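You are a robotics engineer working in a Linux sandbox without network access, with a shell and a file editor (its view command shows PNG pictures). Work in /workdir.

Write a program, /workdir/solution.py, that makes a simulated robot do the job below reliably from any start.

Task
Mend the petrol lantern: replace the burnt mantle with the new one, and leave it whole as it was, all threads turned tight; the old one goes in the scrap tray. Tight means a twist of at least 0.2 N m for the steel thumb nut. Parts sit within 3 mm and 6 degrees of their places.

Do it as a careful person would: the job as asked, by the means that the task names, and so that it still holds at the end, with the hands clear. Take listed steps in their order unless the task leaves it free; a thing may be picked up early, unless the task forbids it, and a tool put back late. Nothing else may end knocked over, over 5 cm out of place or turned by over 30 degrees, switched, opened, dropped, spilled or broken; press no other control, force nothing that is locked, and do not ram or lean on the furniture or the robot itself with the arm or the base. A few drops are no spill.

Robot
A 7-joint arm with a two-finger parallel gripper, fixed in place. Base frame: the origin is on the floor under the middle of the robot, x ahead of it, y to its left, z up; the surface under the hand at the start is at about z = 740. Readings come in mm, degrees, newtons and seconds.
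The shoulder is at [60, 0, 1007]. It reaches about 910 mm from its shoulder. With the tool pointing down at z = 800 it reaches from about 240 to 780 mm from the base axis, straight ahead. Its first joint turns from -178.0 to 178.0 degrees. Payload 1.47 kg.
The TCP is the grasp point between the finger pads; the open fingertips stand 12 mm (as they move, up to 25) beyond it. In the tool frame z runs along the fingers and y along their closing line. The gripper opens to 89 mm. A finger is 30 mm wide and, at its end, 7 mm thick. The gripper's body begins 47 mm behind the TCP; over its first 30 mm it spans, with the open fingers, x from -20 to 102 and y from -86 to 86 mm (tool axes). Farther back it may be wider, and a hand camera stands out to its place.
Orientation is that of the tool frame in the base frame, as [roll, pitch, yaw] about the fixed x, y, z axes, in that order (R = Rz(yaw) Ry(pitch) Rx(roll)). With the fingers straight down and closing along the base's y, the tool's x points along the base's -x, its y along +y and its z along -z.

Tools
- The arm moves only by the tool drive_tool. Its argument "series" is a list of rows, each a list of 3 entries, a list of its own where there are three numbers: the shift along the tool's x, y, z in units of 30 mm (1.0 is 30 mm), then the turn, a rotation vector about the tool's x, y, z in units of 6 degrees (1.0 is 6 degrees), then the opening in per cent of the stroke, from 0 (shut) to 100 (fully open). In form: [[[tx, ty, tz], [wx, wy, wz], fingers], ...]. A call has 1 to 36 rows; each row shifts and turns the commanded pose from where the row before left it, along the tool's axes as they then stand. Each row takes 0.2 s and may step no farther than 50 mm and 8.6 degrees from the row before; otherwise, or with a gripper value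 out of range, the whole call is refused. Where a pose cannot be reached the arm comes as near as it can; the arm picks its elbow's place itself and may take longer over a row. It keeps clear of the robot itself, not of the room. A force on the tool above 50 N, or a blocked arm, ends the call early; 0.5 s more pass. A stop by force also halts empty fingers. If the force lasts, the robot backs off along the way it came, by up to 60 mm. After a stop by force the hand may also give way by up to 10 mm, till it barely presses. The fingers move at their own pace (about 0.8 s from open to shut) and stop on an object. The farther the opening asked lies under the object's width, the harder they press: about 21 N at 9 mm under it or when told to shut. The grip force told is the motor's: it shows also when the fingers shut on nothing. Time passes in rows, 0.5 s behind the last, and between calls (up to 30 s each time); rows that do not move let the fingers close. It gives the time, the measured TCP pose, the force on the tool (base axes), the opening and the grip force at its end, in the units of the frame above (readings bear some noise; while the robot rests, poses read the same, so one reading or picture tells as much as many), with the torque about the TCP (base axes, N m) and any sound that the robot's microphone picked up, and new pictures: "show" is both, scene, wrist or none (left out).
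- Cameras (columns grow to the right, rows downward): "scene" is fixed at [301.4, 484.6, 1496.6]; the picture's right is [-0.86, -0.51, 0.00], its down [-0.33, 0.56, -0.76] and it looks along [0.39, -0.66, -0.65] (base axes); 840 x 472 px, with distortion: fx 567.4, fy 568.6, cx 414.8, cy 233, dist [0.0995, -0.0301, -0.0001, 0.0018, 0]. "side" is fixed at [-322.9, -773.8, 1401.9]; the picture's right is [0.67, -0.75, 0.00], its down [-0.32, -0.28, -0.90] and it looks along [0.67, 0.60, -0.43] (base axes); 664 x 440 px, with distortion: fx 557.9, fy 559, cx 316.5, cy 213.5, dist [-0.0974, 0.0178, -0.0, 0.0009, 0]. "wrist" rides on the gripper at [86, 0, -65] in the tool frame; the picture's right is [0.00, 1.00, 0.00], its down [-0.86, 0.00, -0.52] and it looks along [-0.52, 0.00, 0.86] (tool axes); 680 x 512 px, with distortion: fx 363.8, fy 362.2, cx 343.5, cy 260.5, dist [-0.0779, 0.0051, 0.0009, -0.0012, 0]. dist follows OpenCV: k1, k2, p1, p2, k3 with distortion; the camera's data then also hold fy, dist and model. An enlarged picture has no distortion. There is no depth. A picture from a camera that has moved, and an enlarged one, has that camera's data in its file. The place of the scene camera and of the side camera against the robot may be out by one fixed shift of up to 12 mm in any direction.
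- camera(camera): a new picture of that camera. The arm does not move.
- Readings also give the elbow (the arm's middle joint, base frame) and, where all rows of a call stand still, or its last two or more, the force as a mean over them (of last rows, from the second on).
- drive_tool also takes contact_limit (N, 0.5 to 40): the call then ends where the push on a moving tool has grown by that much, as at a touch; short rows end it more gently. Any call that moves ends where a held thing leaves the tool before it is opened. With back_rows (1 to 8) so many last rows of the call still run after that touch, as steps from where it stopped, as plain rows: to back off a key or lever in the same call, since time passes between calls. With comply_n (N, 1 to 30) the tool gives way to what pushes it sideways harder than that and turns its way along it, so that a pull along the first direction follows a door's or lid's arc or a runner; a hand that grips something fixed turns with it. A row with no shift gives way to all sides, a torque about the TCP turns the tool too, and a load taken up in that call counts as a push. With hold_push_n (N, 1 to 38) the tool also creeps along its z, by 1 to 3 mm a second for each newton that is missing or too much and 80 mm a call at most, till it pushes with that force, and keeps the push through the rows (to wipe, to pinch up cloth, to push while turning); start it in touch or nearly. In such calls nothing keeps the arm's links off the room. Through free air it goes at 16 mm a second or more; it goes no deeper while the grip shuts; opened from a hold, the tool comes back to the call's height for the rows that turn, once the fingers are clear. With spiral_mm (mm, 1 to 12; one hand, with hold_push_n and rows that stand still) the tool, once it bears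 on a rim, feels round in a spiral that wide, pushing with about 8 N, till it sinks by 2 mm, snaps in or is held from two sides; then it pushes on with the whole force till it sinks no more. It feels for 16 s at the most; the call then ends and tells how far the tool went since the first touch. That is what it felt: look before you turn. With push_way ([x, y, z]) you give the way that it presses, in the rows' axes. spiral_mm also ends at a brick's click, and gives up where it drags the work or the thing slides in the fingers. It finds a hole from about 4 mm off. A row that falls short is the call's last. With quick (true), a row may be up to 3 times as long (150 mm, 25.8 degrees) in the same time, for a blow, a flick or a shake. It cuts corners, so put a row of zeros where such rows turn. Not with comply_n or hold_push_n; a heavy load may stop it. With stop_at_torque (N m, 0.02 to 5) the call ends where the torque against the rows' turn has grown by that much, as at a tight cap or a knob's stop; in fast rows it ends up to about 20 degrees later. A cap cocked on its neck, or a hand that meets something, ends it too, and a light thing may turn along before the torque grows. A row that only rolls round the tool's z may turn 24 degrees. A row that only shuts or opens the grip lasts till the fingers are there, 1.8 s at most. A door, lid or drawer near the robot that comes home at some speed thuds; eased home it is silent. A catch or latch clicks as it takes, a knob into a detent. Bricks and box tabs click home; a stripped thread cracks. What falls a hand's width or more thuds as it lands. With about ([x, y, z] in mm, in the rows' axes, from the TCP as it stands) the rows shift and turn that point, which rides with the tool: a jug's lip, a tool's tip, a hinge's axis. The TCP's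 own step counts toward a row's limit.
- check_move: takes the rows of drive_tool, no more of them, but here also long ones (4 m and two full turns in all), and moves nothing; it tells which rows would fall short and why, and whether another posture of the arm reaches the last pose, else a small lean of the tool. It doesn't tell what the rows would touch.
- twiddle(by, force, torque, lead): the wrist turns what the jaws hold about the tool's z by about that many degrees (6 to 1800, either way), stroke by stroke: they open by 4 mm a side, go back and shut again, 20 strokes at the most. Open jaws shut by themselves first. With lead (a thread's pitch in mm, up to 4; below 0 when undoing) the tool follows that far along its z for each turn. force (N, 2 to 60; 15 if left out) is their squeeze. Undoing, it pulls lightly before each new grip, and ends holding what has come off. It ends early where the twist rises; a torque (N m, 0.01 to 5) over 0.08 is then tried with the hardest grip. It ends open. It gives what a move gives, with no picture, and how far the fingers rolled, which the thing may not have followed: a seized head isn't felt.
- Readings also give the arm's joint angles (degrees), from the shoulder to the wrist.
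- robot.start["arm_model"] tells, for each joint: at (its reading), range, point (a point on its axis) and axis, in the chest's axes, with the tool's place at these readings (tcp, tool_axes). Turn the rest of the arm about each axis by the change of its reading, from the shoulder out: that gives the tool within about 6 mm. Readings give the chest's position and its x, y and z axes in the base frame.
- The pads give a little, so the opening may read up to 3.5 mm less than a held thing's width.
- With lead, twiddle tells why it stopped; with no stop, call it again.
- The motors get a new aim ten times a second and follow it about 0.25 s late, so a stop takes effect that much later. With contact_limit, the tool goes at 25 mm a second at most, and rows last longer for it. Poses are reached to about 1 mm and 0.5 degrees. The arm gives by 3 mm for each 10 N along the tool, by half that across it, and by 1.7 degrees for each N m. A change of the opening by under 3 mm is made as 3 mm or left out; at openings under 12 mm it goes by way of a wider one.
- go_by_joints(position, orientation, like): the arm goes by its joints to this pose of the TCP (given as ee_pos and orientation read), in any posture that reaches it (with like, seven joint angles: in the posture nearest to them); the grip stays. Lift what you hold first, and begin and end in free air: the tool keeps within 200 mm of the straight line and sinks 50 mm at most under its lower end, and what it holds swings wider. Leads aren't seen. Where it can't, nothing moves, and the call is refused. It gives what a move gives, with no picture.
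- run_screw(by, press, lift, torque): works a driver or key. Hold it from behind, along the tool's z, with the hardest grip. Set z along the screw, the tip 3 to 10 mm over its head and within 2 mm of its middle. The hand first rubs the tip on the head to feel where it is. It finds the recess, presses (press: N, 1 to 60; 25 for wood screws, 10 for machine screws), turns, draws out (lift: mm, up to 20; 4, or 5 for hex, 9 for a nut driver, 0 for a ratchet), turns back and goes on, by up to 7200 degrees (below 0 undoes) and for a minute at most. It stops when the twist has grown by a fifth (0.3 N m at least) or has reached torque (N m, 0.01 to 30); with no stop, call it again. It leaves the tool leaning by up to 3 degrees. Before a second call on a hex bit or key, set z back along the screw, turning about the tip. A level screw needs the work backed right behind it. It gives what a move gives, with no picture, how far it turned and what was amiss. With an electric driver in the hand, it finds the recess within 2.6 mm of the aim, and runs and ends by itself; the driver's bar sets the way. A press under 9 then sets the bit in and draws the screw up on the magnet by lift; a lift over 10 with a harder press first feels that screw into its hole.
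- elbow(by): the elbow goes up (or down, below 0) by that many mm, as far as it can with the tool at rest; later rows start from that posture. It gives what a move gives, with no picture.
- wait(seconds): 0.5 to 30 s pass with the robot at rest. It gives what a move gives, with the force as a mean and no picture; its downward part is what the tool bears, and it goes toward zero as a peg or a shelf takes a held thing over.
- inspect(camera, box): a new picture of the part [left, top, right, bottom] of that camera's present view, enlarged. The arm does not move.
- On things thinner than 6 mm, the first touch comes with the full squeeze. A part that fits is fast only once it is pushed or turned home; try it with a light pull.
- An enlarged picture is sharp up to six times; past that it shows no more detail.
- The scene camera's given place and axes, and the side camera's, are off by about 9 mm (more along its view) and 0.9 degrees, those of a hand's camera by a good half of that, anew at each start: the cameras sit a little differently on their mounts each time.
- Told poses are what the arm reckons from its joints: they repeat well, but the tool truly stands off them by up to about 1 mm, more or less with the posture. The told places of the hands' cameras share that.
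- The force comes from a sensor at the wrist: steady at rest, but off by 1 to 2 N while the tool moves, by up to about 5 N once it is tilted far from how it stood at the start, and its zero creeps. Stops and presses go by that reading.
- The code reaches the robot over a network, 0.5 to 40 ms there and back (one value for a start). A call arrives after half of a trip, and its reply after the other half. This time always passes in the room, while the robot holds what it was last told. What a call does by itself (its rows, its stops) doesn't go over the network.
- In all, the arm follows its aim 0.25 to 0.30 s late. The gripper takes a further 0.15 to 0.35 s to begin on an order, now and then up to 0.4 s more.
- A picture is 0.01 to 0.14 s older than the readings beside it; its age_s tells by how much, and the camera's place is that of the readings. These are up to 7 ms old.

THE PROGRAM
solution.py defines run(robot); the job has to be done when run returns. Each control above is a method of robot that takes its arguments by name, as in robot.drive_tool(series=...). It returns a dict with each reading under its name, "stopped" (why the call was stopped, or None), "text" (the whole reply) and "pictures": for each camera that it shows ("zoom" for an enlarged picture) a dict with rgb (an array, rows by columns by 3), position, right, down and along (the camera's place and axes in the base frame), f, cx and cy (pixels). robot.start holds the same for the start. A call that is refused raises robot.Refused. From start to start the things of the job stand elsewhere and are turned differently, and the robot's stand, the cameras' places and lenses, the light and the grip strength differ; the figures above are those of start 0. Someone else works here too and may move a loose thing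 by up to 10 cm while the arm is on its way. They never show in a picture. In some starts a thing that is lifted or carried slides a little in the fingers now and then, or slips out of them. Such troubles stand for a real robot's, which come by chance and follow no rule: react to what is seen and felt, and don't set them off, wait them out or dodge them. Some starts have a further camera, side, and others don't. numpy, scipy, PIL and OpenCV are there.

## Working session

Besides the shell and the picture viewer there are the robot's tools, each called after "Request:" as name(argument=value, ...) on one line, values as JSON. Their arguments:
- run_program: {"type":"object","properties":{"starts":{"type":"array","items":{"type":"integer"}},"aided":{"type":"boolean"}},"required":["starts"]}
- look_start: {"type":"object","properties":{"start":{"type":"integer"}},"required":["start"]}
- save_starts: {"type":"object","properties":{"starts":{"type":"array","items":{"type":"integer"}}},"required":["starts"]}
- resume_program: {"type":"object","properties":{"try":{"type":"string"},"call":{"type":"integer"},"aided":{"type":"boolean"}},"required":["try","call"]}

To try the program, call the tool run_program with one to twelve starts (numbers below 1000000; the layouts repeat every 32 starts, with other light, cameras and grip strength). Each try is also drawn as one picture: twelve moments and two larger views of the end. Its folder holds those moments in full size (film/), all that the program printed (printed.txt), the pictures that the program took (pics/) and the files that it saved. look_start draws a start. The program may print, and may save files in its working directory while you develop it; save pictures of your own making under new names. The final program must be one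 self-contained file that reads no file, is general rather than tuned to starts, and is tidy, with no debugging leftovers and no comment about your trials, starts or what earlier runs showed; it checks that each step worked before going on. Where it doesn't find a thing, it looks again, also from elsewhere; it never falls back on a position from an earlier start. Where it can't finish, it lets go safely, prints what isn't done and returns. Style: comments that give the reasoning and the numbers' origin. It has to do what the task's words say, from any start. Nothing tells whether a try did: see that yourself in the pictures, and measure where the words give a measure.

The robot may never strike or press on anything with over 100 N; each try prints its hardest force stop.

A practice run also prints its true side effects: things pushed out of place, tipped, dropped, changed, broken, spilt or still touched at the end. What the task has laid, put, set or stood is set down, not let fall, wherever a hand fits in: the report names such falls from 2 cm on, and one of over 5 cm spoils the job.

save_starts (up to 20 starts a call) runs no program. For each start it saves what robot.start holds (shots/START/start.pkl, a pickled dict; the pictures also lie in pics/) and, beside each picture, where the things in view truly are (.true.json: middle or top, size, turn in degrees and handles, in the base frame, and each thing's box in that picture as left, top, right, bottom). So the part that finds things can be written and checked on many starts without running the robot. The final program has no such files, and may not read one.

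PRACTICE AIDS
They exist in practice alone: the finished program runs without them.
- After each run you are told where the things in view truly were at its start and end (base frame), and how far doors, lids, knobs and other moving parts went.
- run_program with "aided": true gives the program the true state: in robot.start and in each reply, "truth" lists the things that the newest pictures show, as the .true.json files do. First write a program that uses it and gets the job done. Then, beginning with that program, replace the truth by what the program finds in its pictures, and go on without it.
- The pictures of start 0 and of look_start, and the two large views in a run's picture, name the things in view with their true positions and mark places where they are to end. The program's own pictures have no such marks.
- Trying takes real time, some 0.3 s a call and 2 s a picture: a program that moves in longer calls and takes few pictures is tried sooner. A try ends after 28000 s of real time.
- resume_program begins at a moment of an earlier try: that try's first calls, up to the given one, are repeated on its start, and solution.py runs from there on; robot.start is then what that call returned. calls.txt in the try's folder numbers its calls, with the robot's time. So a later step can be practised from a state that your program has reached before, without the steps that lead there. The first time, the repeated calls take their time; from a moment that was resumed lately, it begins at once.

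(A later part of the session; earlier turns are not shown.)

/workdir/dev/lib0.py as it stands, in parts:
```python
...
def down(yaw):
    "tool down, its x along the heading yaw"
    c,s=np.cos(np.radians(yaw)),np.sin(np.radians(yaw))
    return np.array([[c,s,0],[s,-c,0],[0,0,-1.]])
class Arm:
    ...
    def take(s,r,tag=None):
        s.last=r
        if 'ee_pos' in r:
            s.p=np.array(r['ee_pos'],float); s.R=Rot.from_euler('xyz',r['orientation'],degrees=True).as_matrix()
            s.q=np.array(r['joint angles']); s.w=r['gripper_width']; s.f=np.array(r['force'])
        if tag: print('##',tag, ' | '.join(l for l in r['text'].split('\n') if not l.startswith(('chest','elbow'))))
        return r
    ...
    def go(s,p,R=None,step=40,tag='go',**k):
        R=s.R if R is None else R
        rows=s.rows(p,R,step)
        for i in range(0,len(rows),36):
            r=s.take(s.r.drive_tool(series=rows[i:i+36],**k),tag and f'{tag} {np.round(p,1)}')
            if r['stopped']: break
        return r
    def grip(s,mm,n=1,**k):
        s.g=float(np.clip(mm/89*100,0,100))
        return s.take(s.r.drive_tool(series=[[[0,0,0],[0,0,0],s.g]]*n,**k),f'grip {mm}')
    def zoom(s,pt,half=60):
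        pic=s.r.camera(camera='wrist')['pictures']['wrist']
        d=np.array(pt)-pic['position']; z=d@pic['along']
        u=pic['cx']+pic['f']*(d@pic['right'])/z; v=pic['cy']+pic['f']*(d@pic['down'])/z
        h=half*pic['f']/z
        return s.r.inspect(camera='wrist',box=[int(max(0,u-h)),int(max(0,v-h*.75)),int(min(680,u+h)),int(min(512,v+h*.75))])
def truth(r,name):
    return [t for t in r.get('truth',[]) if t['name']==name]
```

View /workdir/view/a.png

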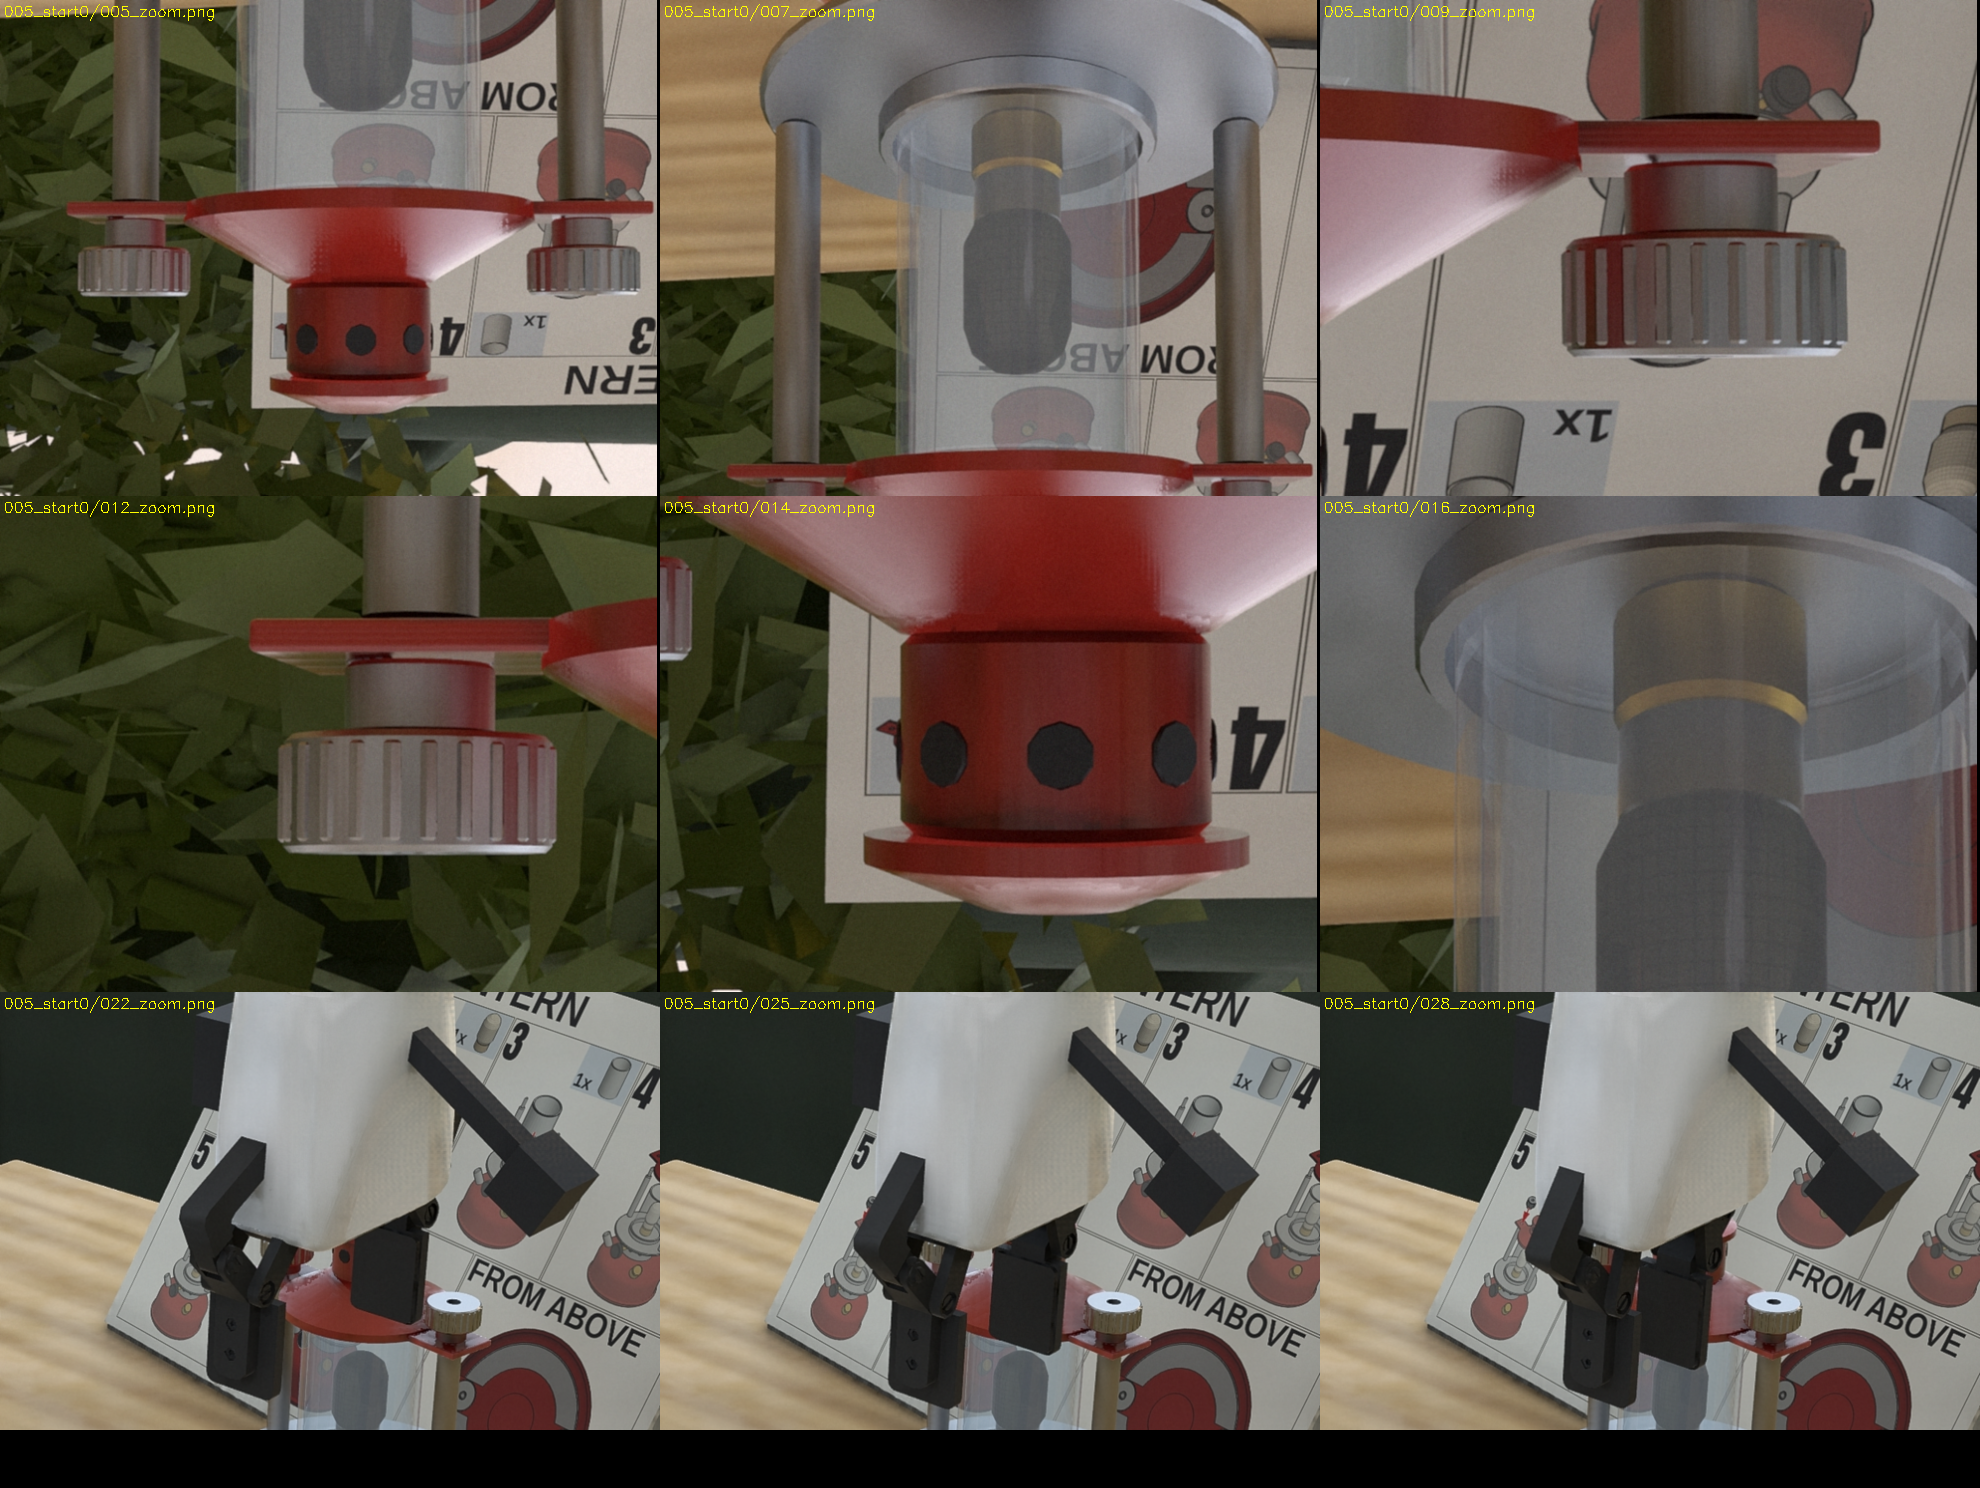

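```bash
cd /workdir; cat > dev/e3.py <<'EOF'
def st(robot,tag=''):
    r=robot.camera(camera='scene')
    print('   T',tag,[(t['name'][-7:],t['centre'],t['yaw'],t['tilt']) for t in r['truth'] if t['name'] in('red petrol lantern','steel thumb nut','lantern hood')])
def run(robot):
    a=Arm(robot)
    L=truth(robot.start,'red petrol lantern')[0]; N=truth(robot.start,'steel thumb nut')
    c=np.array(L['centre']); yaw=L['yaw']
    n=np.array(N[1]['centre'])+[-.3,-.4,0]
    a.go([n[0],n[1],1050],down(-99))
    a.grip(36)
    a.go([n[0],n[1],985],down(-54))
    a.go([n[0],n[1],967.5],down(-54),step=10,contact_limit=5)
    a.grip(15)
    st(robot)
    # own strokes, counter-clockwise seen from above
    a.go([n[0],n[1],985],down(-54),tag=None) if False else None
    a.grip(34)
    a.go([n[0],n[1],967.5],down(-144))
    for k in range(3):
        a.grip(0)
        for j in range(3 if k==0 else 1):
            m=1 if k==0 else 3
            a.take(robot.drive_tool(series=[[[0,0,0],[0,0,-2.5],a.g]]*2*m),'turn')
        st(robot,k)
        a.grip(34)
        a.go([n[0],n[1],967.5],down(-144))
    a.go([n[0],n[1],967.5],down(-99))
    r=a.take(robot.twiddle(by=-1080,lead=-1.0,force=20),'twiddle')
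    st(robot)
    r=a.zoom([n[0],n[1],945],30)
EOF
cat dev/lib0.py dev/e3.py > solution.py
```

```text
(no output)
```

Request:
run_program(starts=[0], aided=true)

```text
start 0: the program ran to its end; ended at 106 s after 30 calls; force stops 0; side effects: none; picture: runs/006_start0/film.png
truly, at the start (base frame, mm): red petrol lantern middle [616.0, -164.0, 843.0], turned -99.0 degrees; new mantle middle [424.0, -348.0, 763.0], turned -147.0 degrees; glass globe middle [616.0, -164.0, 886.0], turned -99.0 degrees; lantern hood middle [616.0, -164.0, 953.0], turned -99.0 degrees; steel thumb nut middle [624.0, -111.0, 941.0], turned -99.0 degrees; steel thumb nut middle [608.0, -216.0, 941.0], turned -99.0 degrees; burnt mantle middle [616.0, -164.0, 882.0], turned -99.0 degrees; lamp scrap top [560.0, 40.0, 744.0], turned -90.0 degrees
truly, at the end (base frame, mm): red petrol lantern middle [616.0, -164.0, 843.0], turned -99.0 degrees; new mantle middle [424.0, -348.0, 763.0], turned -147.0 degrees; glass globe middle [616.0, -164.0, 886.0], turned -99.0 degrees; lantern hood middle [616.0, -164.0, 953.0], turned -99.0 degrees; steel thumb nut middle [624.0, -112.0, 941.0], turned -99.0 degrees; steel thumb nut middle [608.0, -217.0, 944.0], turned 49.0 degrees; burnt mantle middle [616.0, -164.0, 882.0], turned -99.0 degrees; lamp scrap top [560.0, 40.0, 744.0], turned -90.0 degrees; mantle block middle [520.0, -360.0, 756.0], turned -90.0 degrees; scrap tray middle [560.0, 40.0, 754.0], turned -90.0 degrees; lantern leaflet middle [892.0, -39.0, 873.0], turned -105.0 degrees
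h: 33.6 | gripper_force: 0.1 | joint angles: [-8.1, 23.9, -17.0, 86.6, 7.5, 70.2, 118.0] | joints allow a turn about the tool's z of: [60.0, -310.0]
## grip 0 t: 29.7 | ee_pos: [607.9, -216.3, 966.9] | orientation: [-179.8, 0.4, -143.7] | force: [-1.8, 1.4, 0.2] | mean force: [-1.02, 0.71, 0.17] | moment: [0.06, 0.02, -0.01] | gripper_width: 24.4 | gripper_force: 20.6 | joint angles: [-8.2, 23.9, -16.9, 86.6, 7.4, 70.2, 117.5] | joints allow a turn about the tool's z of: [60.0, -310.0]
## turn t: 31.4 | ee_pos: [607.3, -216.2, 967.1] | orientation: [-179.9, 0.0, -53.6] | force: [-3.0, 2.5, 1.0] | moment: [0.07, 0.02, -0.02] | gripper_width: 24.4 | gripper_force: 20.5 | joint angles: [-17.8, 23.3, -4.8, 86.4, 2.1, 70.3, 30.7] | joints allow a turn about the tool's z of: [150.0, -220.0]
   T 2 [('lantern', [616.0, -164.0, 843.0], -99.0, 0), ('rn hood', [616.0, -164.0, 953.0], -99.0, 0), ('umb nut', [624.0, -112.0, 941.0], -99.0, 0), ('umb nut', [608.0, -216.0, 942.0], 170.0, 0)]
## grip 34 t: 32.7 | ee_pos: [607.8, -217.2, 967.5] | orientation: [-179.9, 0.0, -53.9] | force: [-0.2, -0.1, 0.0] | mean force: [-0.84, 0.67, 0.06] | moment: [0.02, -0.02, 0.0] | gripper_width: 33.6 | gripper_force: 0.0 | joint angles: [-17.8, 23.4, -4.8, 86.1, 2.2, 70.5, 30.9] | joints allow a turn about the tool's z of: [150.0, -220.0]
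## go [ 607.7 -216.4  967.5] t: 35.6 | ee_pos: [608.3, -216.2, 967.4] | orientation: [179.8, 0.2, -144.1] | force: [-0.2, -0.3, 0.1] | moment: [0.03, -0.02, 0.0] | gripper_width: 33.6 | gripper_force: 0.1 | joint angles: [-7.3, 24.4, -18.1, 85.9, 8.1, 71.0, 117.5] | joints allow a turn about the tool's z of: [60.0, -310.0]
## go [ 607.7 -216.4  967.5] t: 37.4 | ee_pos: [607.6, -216.0, 967.2] | orientation: [-180.0, -0.1, -99.0] | force: [-0.1, 0.0, 0.0] | moment: [0.0, -0.02, 0.0] | gripper_width: 33.6 | gripper_force: 0.1 | joint angles: [-12.0, 23.6, -12.0, 86.3, 5.0, 70.5, 74.3] | joints allow a turn about the tool's z of: [110.0, -260.0]
## twiddle t: 105.6 | ee_pos: [607.8, -217.0, 970.1] | orientation: [179.3, 0.2, 141.3] | force: [-0.3, 0.1, -0.2] | mean force: [-0.2, 0.15, -0.22] | moment: [-0.01, -0.05, 0.01] | gripper_width: 38.0 | gripper_force: 0.1 | joint angles: [-34.2, 23.7, 15.6, 86.3, -5.9, 70.6, -159.2] | fingers rolled: -960.0 | strokes: 6
   T  [('lantern', [616.0, -164.0, 843.0], -99.0, 0), ('rn hood', [616.0, -164.0, 953.0], -99.0, 0), ('umb nut', [624.0, -112.0, 941.0], -99.0, 0), ('umb nut', [608.0, -217.0, 944.0], 49.0, 0)]
```

```bash
cd /workdir; cat > dev/pp.sh <<'EOF'
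#!/bin/bash
sed -E 's/ \| joint angles: \[[^]]*\]//; s/ \| joints allow a turn about the tool.s z of: \[[^]]*\]//; s/gripper_//g; s/orientation/o/; s/ee_pos/p/; s/; the commanded pose now lies.*got//' "$1"
EOF
chmod +x dev/pp.sh; dev/pp.sh $(ls -d runs/* | tail -1)/printed.txt
```

```text
## go [ 607.7 -216.4 1050. ] t: 2.8 | p: [607.6, -216.7, 1051.1] | o: [-180.0, -0.2, -99.0] | force: [0.1, 0.0, 0.3] | moment: [0.01, 0.0, 0.01] | width: 88.8 | force: 0.0
## grip 36 t: 4.3 | p: [608.1, -216.3, 1050.1] | o: [180.0, 0.2, -99.0] | force: [-0.1, 0.0, 0.3] | mean force: [-0.09, -0.07, -0.02] | moment: [-0.01, -0.02, 0.0] | width: 36.4 | force: 0.0
## go [ 607.7 -216.4  985. ] t: 6.1 | p: [607.5, -217.1, 986.1] | o: [179.9, -0.1, -53.9] | force: [0.6, 0.1, 0.5] | moment: [-0.02, 0.08, 0.01] | width: 36.4 | force: 0.0
## go [ 607.7 -216.4  967.5] t: 7.4 | p: [607.0, -215.8, 967.4] | o: [179.8, 0.0, -54.1] | force: [0.1, 0.1, 0.2] | moment: [-0.01, 0.0, 0.0] | width: 36.4 | force: 0.0
## grip 15 t: 8.8 | p: [607.2, -215.6, 967.2] | o: [179.9, -0.1, -54.0] | force: [1.3, 0.5, 0.2] | mean force: [0.65, 0.18, 0.21] | moment: [-0.02, 0.02, 0.0] | width: 24.0 | force: 17.3
   T  [('lantern', [616.0, -164.0, 843.0], -99.0, 0), ('rn hood', [616.0, -164.0, 953.0], -99.0, 0), ('umb nut', [624.0, -111.0, 941.0], -99.0, 0), ('umb nut', [608.0, -216.0, 941.0], -99.0, 0)]
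## grip 34 t: 10.0 | p: [606.9, -215.9, 967.0] | o: [179.9, -0.1, -54.0] | force: [-0.2, 0.1, 0.2] | mean force: [0.33, 0.19, 0.19] | moment: [-0.02, -0.03, 0.0] | width: 33.6 | force: 0.0
## go [ 607.7 -216.4  967.5] t: 13.0 | p: [608.4, -216.5, 966.6] | o: [179.9, 0.1, -144.2] | force: [0.2, 0.0, -0.1] | moment: [0.0, 0.02, 0.0] | width: 33.6 | force: 0.1
## grip 0 t: 14.2 | p: [607.9, -216.0, 966.6] | o: [179.9, 0.1, -144.1] | force: [-1.8, 1.7, 0.4] | mean force: [-0.96, 0.83, 0.12] | moment: [-0.01, 0.06, 0.01] | width: 24.0 | force: 20.6
## turn t: 15.1 | p: [608.0, -215.6, 966.8] | o: [179.9, -0.1, -113.9] | force: [-0.9, 2.6, 0.8] | moment: [0.13, 0.12, -0.02] | width: 24.4 | force: 20.9
## turn t: 16.1 | p: [607.6, -215.6, 966.9] | o: [179.8, 0.1, -84.1] | force: [-2.3, 2.2, 0.8] | moment: [0.08, 0.03, -0.03] | width: 24.4 | force: 20.7
## turn t: 17.0 | p: [607.3, -215.7, 966.9] | o: [179.9, 0.1, -54.3] | force: [-2.4, 2.4, 1.0] | moment: [0.04, 0.05, -0.02] | width: 24.4 | force: 20.6
   T 0 [('lantern', [616.0, -164.0, 843.0], -99.0, 0), ('rn hood', [616.0, -164.0, 953.0], -99.0, 0), ('umb nut', [624.0, -111.0, 941.0], -99.0, 0), ('umb nut', [608.0, -216.0, 941.0], -11.0, 0)]
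## grip 34 t: 18.3 | p: [607.8, -216.7, 966.9] | o: [179.9, 0.1, -54.3] | force: [-0.1, 0.4, -0.1] | mean force: [-0.88, 1.09, 0.34] | moment: [-0.05, -0.01, 0.0] | width: 33.6 | force: 0.1
## go [ 607.7 -216.4  967.5] t: 21.2 | p: [607.6, -217.1, 967.2] | o: [-180.0, 0.2, -144.2] | force: [-0.3, 0.0, 0.1] | moment: [0.01, -0.05, 0.0] | width: 33.6 | force: 0.1
## grip 0 t: 22.6 | p: [607.3, -216.6, 967.3] | o: [179.9, 0.2, -144.1] | force: [-1.4, 1.4, 0.4] | mean force: [-0.86, 0.69, 0.36] | moment: [0.02, 0.03, -0.01] | width: 24.4 | force: 20.4
## turn t: 24.4 | p: [607.8, -216.7, 967.4] | o: [179.9, 0.0, -53.9] | force: [0.1, 0.4, 0.0] | moment: [-0.03, -0.03, 0.02] | width: 24.4 | force: 20.9
   T 1 [('lantern', [616.0, -164.0, 843.0], -99.0, 0), ('rn hood', [616.0, -164.0, 953.0], -99.0, 0), ('umb nut', [624.0, -112.0, 941.0], -99.0, 0), ('umb nut', [608.0, -216.0, 941.0], 79.0, 0)]
## grip 34 t: 25.6 | p: [607.8, -216.6, 967.4] | o: [179.9, 0.0, -54.0] | force: [-0.2, -0.3, 0.0] | mean force: [-0.08, 0.07, 0.0] | moment: [0.04, -0.03, 0.0] | width: 33.6 | force: 0.2
## go [ 607.7 -216.4  967.5] t: 28.5 | p: [608.1, -217.0, 966.9] | o: [-179.7, 0.4, -144.2] | force: [0.1, 0.3, -0.1] | moment: [-0.03, 0.01, 0.01] | width: 33.6 | force: 0.1
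## grip 0 t: 29.7 | p: [607.9, -216.3, 966.9] | o: [-179.8, 0.4, -143.7] | force: [-1.8, 1.4, 0.2] | mean force: [-1.02, 0.71, 0.17] | moment: [0.06, 0.02, -0.01] | width: 24.4 | force: 20.6
## turn t: 31.4 | p: [607.3, -216.2, 967.1] | o: [-179.9, 0.0, -53.6] | force: [-3.0, 2.5, 1.0] | moment: [0.07, 0.02, -0.02] | width: 24.4 | force: 20.5
   T 2 [('lantern', [616.0, -164.0, 843.0], -99.0, 0), ('rn hood', [616.0, -164.0, 953.0], -99.0, 0), ('umb nut', [624.0, -112.0, 941.0], -99.0, 0), ('umb nut', [608.0, -216.0, 942.0], 170.0, 0)]
## grip 34 t: 32.7 | p: [607.8, -217.2, 967.5] | o: [-179.9, 0.0, -53.9] | force: [-0.2, -0.1, 0.0] | mean force: [-0.84, 0.67, 0.06] | moment: [0.02, -0.02, 0.0] | width: 33.6 | force: 0.0
## go [ 607.7 -216.4  967.5] t: 35.6 | p: [608.3, -216.2, 967.4] | o: [179.8, 0.2, -144.1] | force: [-0.2, -0.3, 0.1] | moment: [0.03, -0.02, 0.0] | width: 33.6 | force: 0.1
## go [ 607.7 -216.4  967.5] t: 37.4 | p: [607.6, -216.0, 967.2] | o: [-180.0, -0.1, -99.0] | force: [-0.1, 0.0, 0.0] | moment: [0.0, -0.02, 0.0] | width: 33.6 | force: 0.1
## twiddle t: 105.6 | p: [607.8, -217.0, 970.1] | o: [179.3, 0.2, 141.3] | force: [-0.3, 0.1, -0.2] | mean force: [-0.2, 0.15, -0.22] | moment: [-0.01, -0.05, 0.01] | width: 38.0 | force: 0.1 | fingers rolled: -960.0 | strokes: 6
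   T  [('lantern', [616.0, -164.0, 843.0], -99.0, 0), ('rn hood', [616.0, -164.0, 953.0], -99.0, 0), ('umb nut', [624.0, -112.0, 941.0], -99.0, 0), ('umb nut', [608.0, -217.0, 944.0], 49.0, 0)]
```

```bash
cd /workdir; cat > dev/e4.py <<'EOF'
def st(robot,tag=''):
    r=robot.camera(camera='scene')
    print('   T',tag,[(t['name'][-7:],t['centre'],t['yaw'],t['tilt']) for t in r['truth'] if t['name'] in('red petrol lantern','steel thumb nut','lantern hood')])
def roll(a,deg,dz=0,**k):
    n=int(np.ceil(abs(deg)/24))
    if dz: n=int(np.ceil(abs(deg)/8.5))
    return a.take(a.r.drive_tool(series=[[[0,0,dz/n/30],[0,0,deg/n/6],a.g]]*n,**k),f'roll {deg}')
def run(robot):
    a=Arm(robot)
    a.take(robot.wait(seconds=0.5),'w')
    a.g=38/89*100
    for k in range(12):
        roll(a,150-a.q[6] if False else (a.q[6]*0+ (300 if a.q[6]<0 else 0.1)))
        print(a.q)
        a.grip(0)
        roll(a,-300)
        print(a.q)
        st(robot,k)
        p0=a.p.copy()
        a.take(robot.drive_tool(series=[[[0,0,-0.5/30],[0,0,0],a.g]]*8,contact_limit=3),'pull')
        if not a.last['stopped']:
            st(robot,'free');break
        a.grip(34)
        a.go([607.7,-216.6,970.1+0.83*(k+1)])
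    a.zoom(a.p-[0,0,25],30)
EOF
cat dev/lib0.py dev/e4.py > solution.py; tail -3 runs/006_start0/calls.txt
```

```text
28 105.6 s camera
29 105.7 s camera
30 105.7 s inspect
```

Request:
resume_program(try="006_start0", call=27, aided=true)

```text
start 0: the program ran to its end; ended at 151 s after 30 calls; force stops 0; side effects: lamp nut1 is still touched; picture: runs/007_start0/film.png
truly, at the start (base frame, mm): red petrol lantern middle [616.0, -164.0, 843.0], turned -99.0 degrees; new mantle middle [424.0, -348.0, 763.0], turned -147.0 degrees; glass globe middle [616.0, -164.0, 886.0], turned -99.0 degrees; lantern hood middle [616.0, -164.0, 953.0], turned -99.0 degrees; steel thumb nut middle [624.0, -111.0, 941.0], turned -99.0 degrees; steel thumb nut middle [608.0, -216.0, 941.0], turned -99.0 degrees; burnt mantle middle [616.0, -164.0, 882.0], turned -99.0 degrees; lamp scrap top [560.0, 40.0, 744.0], turned -90.0 degrees
truly, at the end (base frame, mm): red petrol lantern middle [616.0, -164.0, 843.0], turned -99.0 degrees; new mantle middle [424.0, -348.0, 763.0], turned -147.0 degrees; glass globe middle [617.0, -164.0, 886.0], turned -99.0 degrees; lantern hood middle [616.0, -164.0, 953.0], turned -99.0 degrees; steel thumb nut middle [624.0, -112.0, 941.0], turned -99.0 degrees; steel thumb nut middle [608.0, -216.0, 951.0], turned 157.0 degrees; burnt mantle middle [616.0, -164.0, 882.0], turned -99.0 degrees; lamp scrap top [560.0, 40.0, 744.0], turned -90.0 degrees; mantle block middle [520.0, -360.0, 756.0], turned -90.0 degrees; scrap tray middle [560.0, 40.0, 754.0], turned -90.0 degrees; lantern leaflet middle [892.0, -39.0, 873.0], turned -105.0 degrees
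se now lies on the row's line, as far along as the tool got
## grip 34 t: 140.0 | ee_pos: [608.1, -216.2, 972.5] | orientation: [179.4, 0.1, 141.4] | force: [-0.2, -0.1, 0.0] | mean force: [-0.58, -0.3, -0.21] | moment: [0.02, -0.02, 0.01] | gripper_width: 33.6 | gripper_force: 0.0 | joint angles: [-33.1, 23.6, 14.4, 85.8, -5.5, 71.1, -159.6] | joints allow a turn about the tool's z of: [350.0, -20.0]
## go [ 607.7 -216.6  972.6] t: 140.7 | ee_pos: [607.0, -217.0, 972.5] | orientation: [179.4, 0.1, 141.4] | force: [-0.1, -0.2, -0.2] | moment: [0.03, 0.0, 0.01] | gripper_width: 33.6 | gripper_force: 0.1 | joint angles: [-33.2, 23.4, 14.3, 86.0, -5.4, 71.0, -159.7] | joints allow a turn about the tool's z of: [350.0, -20.0]
## roll 300.0 t: 143.9 | ee_pos: [607.3, -216.6, 973.2] | orientation: [179.9, 0.8, -158.9] | force: [0.3, 0.2, 0.2] | moment: [-0.02, 0.05, 0.01] | gripper_width: 33.6 | gripper_force: 0.0 | joint angles: [0.2, 25.0, -28.0, 86.0, 12.8, 71.6, 129.4] | joints allow a turn about the tool's z of: [50.0, -320.0]
[  0.2  25.  -28.   86.   12.8  71.6 129.4]
## grip 0 t: 145.3 | ee_pos: [607.1, -216.8, 972.7] | orientation: [179.8, 0.7, -158.8] | force: [0.0, -0.1, 0.0] | mean force: [-0.11, -0.19, -0.16] | moment: [-0.04, -0.03, 0.01] | gripper_width: 24.4 | gripper_force: 20.6 | joint angles: [0.1, 25.0, -27.9, 86.0, 12.7, 71.6, 129.3] | joints allow a turn about the tool's z of: [50.0, -320.0]
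## roll -300 t: 148.4 | ee_pos: [607.0, -216.9, 972.9] | orientation: [179.4, 0.1, 141.3] | force: [-0.1, 0.0, -0.2] | moment: [-0.01, -0.02, 0.01] | gripper_width: 24.0 | gripper_force: 20.8 | joint angles: [-33.1, 23.5, 14.2, 85.8, -5.4, 71.2, -159.6] | joints allow a turn about the tool's z of: [350.0, -20.0]
[ -33.1   23.5   14.2   85.8   -5.4   71.2 -159.6]
   T 3 [('lantern', [616.0, -164.0, 843.0], -99.0, 0), ('rn hood', [616.0, -164.0, 953.0], -99.0, 0), ('umb nut', [624.0, -112.0, 941.0], -99.0, 0), ('umb nut', [608.0, -217.0, 947.0], 157.0, 1)]
## pull t: 150.6 | ee_pos: [607.4, -216.8, 976.9] | orientation: [179.4, 0.1, 141.1] | force: [-0.1, -0.3, -0.7] | moment: [0.04, -0.01, 0.01] | gripper_width: 24.0 | gripper_force: 21.1 | joint angles: [-33.0, 23.3, 14.1, 85.4, -5.3, 71.7, -159.4] | joints allow a turn about the tool's z of: [350.0, -20.0]
   T free [('lantern', [616.0, -164.0, 843.0], -99.0, 0), ('rn hood', [616.0, -164.0, 953.0], -99.0, 0), ('umb nut', [624.0, -112.0, 941.0], -99.0, 0), ('umb nut', [608.0, -216.0, 951.0], 157.0, 1)]
```

```bash
cd /workdir; dev/pp.sh $(ls -d runs/* | tail -1)/printed.txt
```

```text
## w t: 106.6 | p: [607.7, -216.9, 970.1] | o: [179.3, 0.2, 141.3] | force: [-0.3, 0.0, -0.1] | mean force: [-0.19, 0.16, -0.2] | moment: [0.0, -0.04, 0.01] | width: 38.0 | force: 0.0
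## roll 300.0 t: 109.8 | p: [607.9, -216.5, 969.6] | o: [179.9, 0.8, -158.9] | force: [-0.1, 0.2, -0.1] | moment: [-0.02, -0.01, 0.01] | width: 38.0 | force: 0.1
[ -0.4  25.  -27.1  86.3  12.5  71.  129.5]
## grip 0 t: 111.1 | p: [607.8, -216.6, 969.7] | o: [179.9, 0.8, -158.9] | force: [0.0, 0.2, -0.1] | mean force: [-0.26, 0.1, 0.0] | moment: [-0.02, 0.01, 0.01] | width: 24.8 | force: 20.8
## roll -300 t: 114.3 | p: [607.8, -217.0, 970.4] | o: [179.5, 0.0, 141.2] | force: [0.2, 0.0, 0.3] | moment: [0.0, -0.04, 0.02] | width: 24.8 | force: 21.0
[ -33.6   23.8   14.9   85.9   -5.9   70.9 -159.2]
   T 0 [('lantern', [616.0, -164.0, 843.0], -99.0, 0), ('rn hood', [616.0, -164.0, 953.0], -99.0, 0), ('umb nut', [624.0, -112.0, 941.0], -99.0, 0), ('umb nut', [608.0, -217.0, 945.0], -13.0, 0)]
## pull t: 116.0 | p: [607.8, -217.0, 970.4] | o: [179.5, 0.0, 141.1] | force: [-0.4, 0.1, 0.0] | moment: [0.02, 0.0, 0.03] | width: 24.8 | force: 20.9 | stopped in row 6: the force on the tool changed by as much as was asked
## grip 34 t: 117.2 | p: [607.8, -217.0, 970.5] | o: [179.5, 0.0, 141.1] | force: [-0.4, 0.1, 0.0] | mean force: [-0.33, 0.0, -0.21] | moment: [-0.02, -0.05, 0.01] | width: 34.0 | force: 0.0
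## go [ 607.7 -216.6  970.9] t: 118.0 | p: [607.8, -217.0, 970.4] | o: [179.5, 0.0, 141.1] | force: [-0.4, -0.3, 0.1] | moment: [0.04, -0.05, 0.01] | width: 34.0 | force: 0.1
## roll 300.0 t: 121.2 | p: [608.0, -216.6, 970.6] | o: [179.8, 0.6, -158.8] | force: [-0.1, -0.2, -0.3] | moment: [0.04, -0.01, 0.02] | width: 34.0 | force: 0.2
[-1.000e-01  2.530e+01 -2.760e+01  8.580e+01  1.260e+01  7.160e+01
  1.293e+02]
## grip 0 t: 122.4 | p: [608.1, -216.6, 970.7] | o: [179.7, 0.7, -158.8] | force: [-0.3, 0.2, 0.1] | mean force: [-0.25, 0.14, 0.03] | moment: [-0.01, 0.0, 0.0] | width: 24.8 | force: 21.0
## roll -300 t: 125.5 | p: [607.5, -216.9, 971.5] | o: [179.4, 0.3, 141.3] | force: [-0.9, 0.0, 2.2] | moment: [-0.02, -0.05, 0.01] | width: 24.8 | force: 20.3
[ -33.4   23.4   14.6   86.2   -5.6   70.6 -159.5]
   T 1 [('lantern', [616.0, -164.0, 843.0], -99.0, 0), ('rn hood', [616.0, -164.0, 953.0], -99.0, 0), ('umb nut', [624.0, -112.0, 941.0], -99.0, 0), ('umb nut', [608.0, -217.0, 946.0], -75.0, 0)]
## pull t: 127.4 | p: [607.5, -216.9, 971.5] | o: [179.4, 0.2, 141.2] | force: [-0.5, -0.1, 0.2] | moment: [0.03, -0.03, 0.03] | width: 24.8 | force: 21.0 | stopped in row 6: the force on the tool changed by as much as was asked
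## grip 34 t: 128.6 | p: [607.5, -217.0, 971.6] | o: [179.4, 0.3, 141.2] | force: [-0.3, 0.2, -0.3] | mean force: [-0.24, 0.06, -0.28] | moment: [-0.04, -0.04, 0.01] | width: 34.0 | force: 0.0
## go [ 607.7 -216.6  971.8] t: 129.3 | p: [607.4, -216.9, 971.5] | o: [179.4, 0.2, 141.2] | force: [-0.2, 0.0, 0.0] | moment: [0.0, -0.02, 0.01] | width: 34.0 | force: 0.0
## roll 300.0 t: 132.5 | p: [607.9, -215.5, 971.4] | o: [180.0, 0.6, -158.8] | force: [-0.1, 0.5, -0.3] | moment: [-0.07, -0.02, 0.01] | width: 34.0 | force: 0.0
[  0.3  25.1 -27.9  86.   12.5  71.5 129.6]
## grip 0 t: 133.7 | p: [607.9, -216.5, 972.1] | o: [-179.9, 0.7, -158.9] | force: [0.6, -1.7, 0.1] | mean force: [0.25, -0.56, -0.14] | moment: [-0.01, -0.01, 0.0] | width: 24.8 | force: 20.6
## roll -300 t: 136.8 | p: [607.4, -216.8, 972.8] | o: [179.5, 0.2, 141.6] | force: [-3.3, -1.3, 1.6] | moment: [-0.04, 0.05, -0.02] | width: 24.0 | force: 20.4
[ -33.2   23.5   14.5   85.9   -5.6   71.  -159.8]
   T 2 [('lantern', [616.0, -164.0, 843.0], -99.0, 0), ('rn hood', [616.0, -164.0, 953.0], -99.0, 0), ('umb nut', [624.0, -112.0, 941.0], -99.0, 0), ('umb nut', [608.0, -217.0, 947.0], -143.0, 0)]
## pull t: 138.8 | p: [607.3, -216.8, 972.8] | o: [179.4, 0.1, 141.5] | force: [-1.1, -0.9, 0.0] | moment: [-0.03, 0.04, 0.03] | width: 24.0 | force: 20.9 | stopped in row 7: the force on the tool changed by as much as was asked
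## grip 34 t: 140.0 | p: [608.1, -216.2, 972.5] | o: [179.4, 0.1, 141.4] | force: [-0.2, -0.1, 0.0] | mean force: [-0.58, -0.3, -0.21] | moment: [0.02, -0.02, 0.01] | width: 33.6 | force: 0.0
## go [ 607.7 -216.6  972.6] t: 140.7 | p: [607.0, -217.0, 972.5] | o: [179.4, 0.1, 141.4] | force: [-0.1, -0.2, -0.2] | moment: [0.03, 0.0, 0.01] | width: 33.6 | force: 0.1
## roll 300.0 t: 143.9 | p: [607.3, -216.6, 973.2] | o: [179.9, 0.8, -158.9] | force: [0.3, 0.2, 0.2] | moment: [-0.02, 0.05, 0.01] | width: 33.6 | force: 0.0
[  0.2  25.  -28.   86.   12.8  71.6 129.4]
## grip 0 t: 145.3 | p: [607.1, -216.8, 972.7] | o: [179.8, 0.7, -158.8] | force: [0.0, -0.1, 0.0] | mean force: [-0.11, -0.19, -0.16] | moment: [-0.04, -0.03, 0.01] | width: 24.4 | force: 20.6
## roll -300 t: 148.4 | p: [607.0, -216.9, 972.9] | o: [179.4, 0.1, 141.3] | force: [-0.1, 0.0, -0.2] | moment: [-0.01, -0.02, 0.01] | width: 24.0 | force: 20.8
[ -33.1   23.5   14.2   85.8   -5.4   71.2 -159.6]
   T 3 [('lantern', [616.0, -164.0, 843.0], -99.0, 0), ('rn hood', [616.0, -164.0, 953.0], -99.0, 0), ('umb nut', [624.0, -112.0, 941.0], -99.0, 0), ('umb nut', [608.0, -217.0, 947.0], 157.0, 1)]
## pull t: 150.6 | p: [607.4, -216.8, 976.9] | o: [179.4, 0.1, 141.1] | force: [-0.1, -0.3, -0.7] | moment: [0.04, -0.01, 0.01] | width: 24.0 | force: 21.1
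   T free [('lantern', [616.0, -164.0, 843.0], -99.0, 0), ('rn hood', [616.0, -164.0, 953.0], -99.0, 0), ('umb nut', [624.0, -112.0, 941.0], -99.0, 0), ('umb nut', [608.0, -216.0, 951.0], 157.0, 1)]
```

```bash
cd /workdir; tail -3 runs/007_start0/calls.txt; cat > dev/lib1.py <<'EOF'
import numpy as np, cv2, pickle
from scipy.spatial.transform import Rotation as Rot
np.set_printoptions(suppress=True,precision=2,linewidth=200)
def down(yaw):
    c,s=np.cos(np.radians(yaw)),np.sin(np.radians(yaw))
    return np.array([[c,s,0],[s,-c,0],[0,0,-1.]])
def rv(v): return Rot.from_rotvec(v,degrees=True).as_matrix()
class Arm:
    def __init__(s,robot,g=None):
        s.r=robot
        s.take(robot.start if 'ee_pos' in robot.start else robot.wait(seconds=0.5))
        s.g=g if g is not None else (0 if s.last['gripper_force']>5 else min(100,s.w/88.8*100))
        s.cp=s.p.copy(); s.cR=s.R.copy()
    def take(s,r,tag=None):
        s.last=r
        if 'ee_pos' in r:
            s.p=np.array(r['ee_pos'],float); s.R=Rot.from_euler('xyz',r['orientation'],degrees=True).as_matrix()
            s.q=np.array(r['joint angles']); s.w=r['gripper_width']; s.f=np.array(r['force'])
        if tag:
            ex={k:v for k,v in r.items() if k not in('stopped','text','t','ee_pos','orientation','force','mean force','moment','gripper_width','gripper_force','joint angles','elbow','chest position','chest axes','truth','pictures') and not k.startswith('joints allow')}
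            print(f"{tag:28s} t{r['t']} p{r['ee_pos']} o{r['orientation']} F{r['force']} M{r['moment']} w{r['gripper_width']} g{r['gripper_force']} q7 {s.q[6]}",ex or '',(r['stopped'] or '')[:110])
        return r
    def drive(s,rows,tag=None,**k):
        p0,R0=s.cp.copy(),s.cR.copy()
        r=s.take(s.r.drive_tool(series=rows,**k),tag)
        for t,w,g in rows:
            s.cp=s.cp+s.cR@np.array(t)*30; s.cR=s.cR@rv(np.array(w)*6)
        if r['stopped'] or any(x in k for x in('hold_push_n','comply_n')):
            d=s.cp-p0; n=np.linalg.norm(d)
            if n>0.01 and not any(x in k for x in('hold_push_n','comply_n')): s.cp=p0+d*np.clip((s.p-p0)@d/n/n,0,1)
            else: s.cp=s.p.copy()
            if Rot.from_matrix(R0.T@s.cR).magnitude()>0.01 or len(rows)==15 or 'comply_n' in k: s.cR=s.R.copy()
        return r
    def rows(s,p,R,step=40,turn=8):
        w=Rot.from_matrix(s.cR.T@R).as_rotvec(degrees=True)
        d=np.array(p,float)-s.cp
        n=int(max(1,np.ceil(np.linalg.norm(d)/step),np.ceil(np.linalg.norm(w)/turn)))
        out=[];C=s.cR.copy()
        for i in range(n):
            out.append([(C.T@d/n/30).tolist(),(w/n/6).tolist(),s.g]); C=C@rv(w/n)
        return out
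    def go(s,p,R=None,step=40,tag='go',rest=1,**k):
        R=s.cR if R is None else R
        rows=s.rows(p,R,step)+[[[0,0,0],[0,0,0],s.g]]*rest
        for i in range(0,len(rows),36):
            r=s.drive(rows[i:i+36],tag and f'{tag} {np.round(p,1)}',**k)
            if r['stopped']: break
        return r
    def by(s,d,**k): return s.go(s.cp+d,**k)
    def grip(s,mm,n=1,tag=True,**k):
        s.g=float(np.clip(mm/88.8*100,0,100))
        return s.drive([[[0,0,0],[0,0,0],s.g]]*n,tag and f'grip {mm}',**k)
    def roll(s,deg,per=24,tag=True,**k):
        n=int(np.ceil(abs(deg)/per))
        return s.drive([[[0,0,0],[0,0,deg/n/6],s.g]]*n,tag and f'roll {deg:.0f}',**k)
    def zoom(s,pt,half=60):
        Ct=np.c_[[0,1,0],[-.855,0,-.518],[-.518,0,.855]]
        d=(s.R@Ct).T@(np.array(pt)-s.p-s.R@[86,0,-65]); z=d[2]
        u=343+363*d[0]/z; v=260+363*d[1]/z
        h=half*363/z
        return s.r.inspect(camera='wrist',box=[int(max(0,u-h)),int(max(0,v-h*.75)),int(min(680,u+h)),int(min(512,v+h*.75))])
def truth(r,name):
    return [t for t in r.get('truth',[]) if t['name']==name]
def st(robot,tag='',names=('lantern','nut','hood','globe','mantle')):
    r=robot.camera(camera='scene')
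    print('   T',tag,[(t['name'][:5]+t['name'][-5:],t['centre'],t['yaw'],t['tilt']) for t in r['truth'] if t['name'].split()[-1] in names])
    return r
def aim(pt,az,el,dist):
    u=np.array([np.cos(np.radians(az))*np.cos(np.radians(el)),np.sin(np.radians(az))*np.cos(np.radians(el)),np.sin(np.radians(el))])
    along=-u; right=np.cross(along,[0,0,1.]); right/=np.linalg.norm(right); right=-right
    dn=np.cross(along,right)
    Cb=np.c_[right,dn,along]; Ct=np.c_[[0,1,0],[-.855,0,-.518],[-.518,0,.855]]
    R=Cb@Ct.T
    u_,_,v_=np.linalg.svd(R);R=u_@v_
    return np.array(pt)+u*dist-R@[86,0,-65],R
EOF
cat > dev/e5.py <<'EOF'
def run(robot):
    a=Arm(robot)
    a.by([0,0,30],step=5)
    a.roll(120)
    a.go([607.7,-216.6,1007],down(-99))
    a.zoom([607.7,-216.6,940],30)
    a.zoom(a.p-[0,0,25],30)
    a.go([500,-250,1020]); a.go([480,-250,790])
    a.go([480,-250,765],step=1.5,contact_limit=2)
    a.grip(40); a.by([0,0,40]); a.zoom([480,-250,750],30)
    st(robot)
    a.go([480,-250,1020]); n=np.array([624.1,-111.5,967.5])
    a.go(n+[0,0,50]); a.grip(34); a.roll(70); a.go(n,step=10,contact_limit=5)
    a.grip(0)
    for j in range(8): a.roll(-3)
    a.roll(-276); 
    for k in range(7):
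        a.grip(34,tag=None); a.by([0,0,.83],tag=None); a.roll(300,tag=None); a.grip(0,tag=None); a.roll(-300)
        if k>=5:
            r=a.by([0,0,3],step=.5,contact_limit=3)
            if not r['stopped']: break
    a.by([0,0,30],step=5); a.roll(230)
    a.go([480,-190,1020],down(-99)); a.go([480,-190,790])
    a.go([480,-190,765],step=1.5,contact_limit=2)
    a.grip(60); a.by([0,0,40])
    st(robot)
    a.go([480,-190,1030]); c=np.array([615.9,-164.,0])
    a.go(c+[0,0,1030]); a.zoom(c+[0,0,940],80); a.zoom([607.7,-216.6,935],25)
    a.go(c+[0,0,981],step=10,contact_limit=5)
    a.grip(0); a.by([0,0,30],step=3); a.take(robot.wait(seconds=1),'wait'); a.zoom(c+[0,0,960],80)
    st(robot)
    a.go([450,-70,1030]); a.go([450,-70,810]); a.go([450,-70,780],step=1.5,contact_limit=2)
    a.grip(80); a.by([0,0,60]); a.zoom([450,-70,760],80)
    a.go([450,-70,1030]); a.go(c+[0,0,1000]); a.zoom(c+[0,0,920],80)
    a.go(c+[0,0,925],step=10,contact_limit=5)
    a.grip(52); a.by([0,0,20],step=3);  a.take(robot.wait(seconds=1),'wait'); a.zoom(c+[0,0,900],60)
    st(robot)
    a.by([0,0,90],step=15)
    a.go([400,-160,1030]); a.go([400,-160,840]); a.go([400,-160,810],step=1.5,contact_limit=2)
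    a.grip(89); a.by([0,0,60]); a.zoom([400,-160,790],60)
    a.go([400,-160,1030]); a.go(c+[0,0,1000]); a.zoom(c+[0,0,880],60)
    st(robot)
EOF
cat dev/lib1.py dev/e5.py > solution.py
```

```text
55 150.7 s camera
56 150.7 s camera
57 150.8 s inspect
```

Request:
resume_program(try="007_start0", call=54, aided=true)

```text
start 0: the program ran to its end; ended at 324 s after 108 calls; force stops 0; side effects: none; picture: runs/008_start0/film.png
truly, at the start (base frame, mm): red petrol lantern middle [616.0, -164.0, 843.0], turned -99.0 degrees; new mantle middle [424.0, -348.0, 763.0], turned -147.0 degrees; glass globe middle [616.0, -164.0, 886.0], turned -99.0 degrees; lantern hood middle [616.0, -164.0, 953.0], turned -99.0 degrees; steel thumb nut middle [624.0, -111.0, 941.0], turned -99.0 degrees; steel thumb nut middle [608.0, -216.0, 941.0], turned -99.0 degrees; burnt mantle middle [616.0, -164.0, 882.0], turned -99.0 degrees; lamp scrap top [560.0, 40.0, 744.0], turned -90.0 degrees
truly, at the end (base frame, mm): red petrol lantern middle [616.0, -164.0, 843.0], turned -98.0 degrees; new mantle middle [424.0, -348.0, 763.0], turned -147.0 degrees; glass globe middle [401.0, -159.0, 781.0], turned -98.0 degrees; lantern hood middle [450.0, -70.0, 764.0], turned -98.0 degrees; steel thumb nut middle [480.0, -189.0, 749.0], turned -114.0 degrees; steel thumb nut middle [480.0, -250.0, 749.0], turned -83.0 degrees; burnt mantle middle [616.0, -163.0, 882.0], turned -98.0 degrees; lamp scrap top [560.0, 40.0, 744.0], turned -90.0 degrees; scrap tray middle [560.0, 40.0, 754.0], turned -90.0 degrees; mantle block middle [520.0, -360.0, 756.0], turned -90.0 degrees; lantern leaflet middle [892.0, -39.0, 873.0], turned -105.0 degrees
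5.0] o[-179.8, 0.2, -98.7] F[-0.1, 0.0, 0.5] M[0.01, 0.0, 0.02] w58.0 g20.8 q7 78.0  
go [ 615.9 -164.   945. ]    t306.5 p[615.2, -163.8, 945.4] o[-179.8, 0.2, -98.7] F[0.0, 0.1, -0.8] M[-0.01, 0.02, 0.01] w58.0 g20.6 q7 78.2  
wait                         t308.1 p[615.2, -163.7, 945.3] o[-179.9, 0.2, -98.7] F[-0.1, 0.3, -0.7] M[-0.05, 0.0, 0.01] w58.0 g20.6 q7 78.2  
   T  [('red pntern', [616.0, -164.0, 843.0], -98.0, 0), ('new mantle', [424.0, -348.0, 763.0], -147.0, 0), ('glassglobe', [616.0, -162.0, 906.0], -98.0, 0), ('lante hood', [450.0, -70.0, 764.0], -98.0, 0), ('steelb nut', [480.0, -189.0, 749.0], -114.0, 0), ('steelb nut', [480.0, -250.0, 749.0], -83.0, 0), ('burntantle', [616.0, -163.0, 882.0], -98.0, 0)]
go [ 615.9 -164.  1035. ]    t310.1 p[614.8, -164.0, 1035.4] o[-179.9, 0.2, -98.7] F[0.0, 0.2, -0.5] M[-0.03, 0.01, 0.01] w58.0 g20.5 q7 78.8  
go [ 400 -160 1030]          t312.1 p[399.6, -160.4, 1029.6] o[-179.9, 0.2, -98.7] F[0.0, 0.0, -0.9] M[0.0, 0.01, 0.01] w58.0 g20.2 q7 78.8  
go [ 400 -160  840]          t313.8 p[398.8, -160.4, 839.6] o[-179.9, 0.2, -98.7] F[-0.2, -0.1, -0.6] M[0.01, -0.02, 0.02] w58.0 g20.2 q7 75.3  
go [ 400 -160  810]          t317.7 p[400.2, -160.7, 819.9] o[-179.9, 0.2, -98.7] F[-0.3, 0.3, 0.4] M[-0.02, -0.04, 0.02] w58.0 g20.4 q7 74.1 {'stopped in row 16': "the force on the tool changed by as much as was asked; the commanded pose now lies on the row's line, as far along as the tool got"} stopped in row 16: the force on the tool changed by as much as was asked; the commanded pose now lies on the r
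grip 89                      t318.8 p[400.2, -160.7, 820.0] o[-179.9, 0.2, -98.7] F[-0.2, 0.0, 0.5] M[0.0, -0.02, 0.02] w88.8 g0.1 q7 74.1  
go [ 400.  -160.   879.9]    t320.0 p[399.7, -160.3, 880.4] o[-179.8, 0.2, -98.7] F[-0.4, 0.1, 0.3] M[-0.01, -0.04, 0.01] w88.8 g0.1 q7 76.9  
go [ 400 -160 1030]          t321.6 p[399.2, -160.6, 1030.6] o[-179.8, 0.2, -98.7] F[-0.4, 0.4, 0.3] M[-0.06, -0.03, 0.01] w88.8 g0.1 q7 78.2  
go [ 615.9 -164.  1000. ]    t323.6 p[615.2, -163.7, 1000.5] o[-179.9, 0.2, -98.8] F[-0.4, -0.1, 0.2] M[0.01, -0.05, 0.01] w88.8 g0.0 q7 79.2  
   T  [('red pntern', [616.0, -164.0, 843.0], -98.0, 0), ('new mantle', [424.0, -348.0, 763.0], -147.0, 0), ('glassglobe', [401.0, -159.0, 781.0], -98.0, 0), ('lante hood', [450.0, -70.0, 764.0], -98.0, 0), ('steelb nut', [480.0, -189.0, 749.0], -114.0, 0), ('steelb nut', [480.0, -250.0, 749.0], -83.0, 0), ('burntantle', [616.0, -163.0, 882.0], -98.0, 0)]
```

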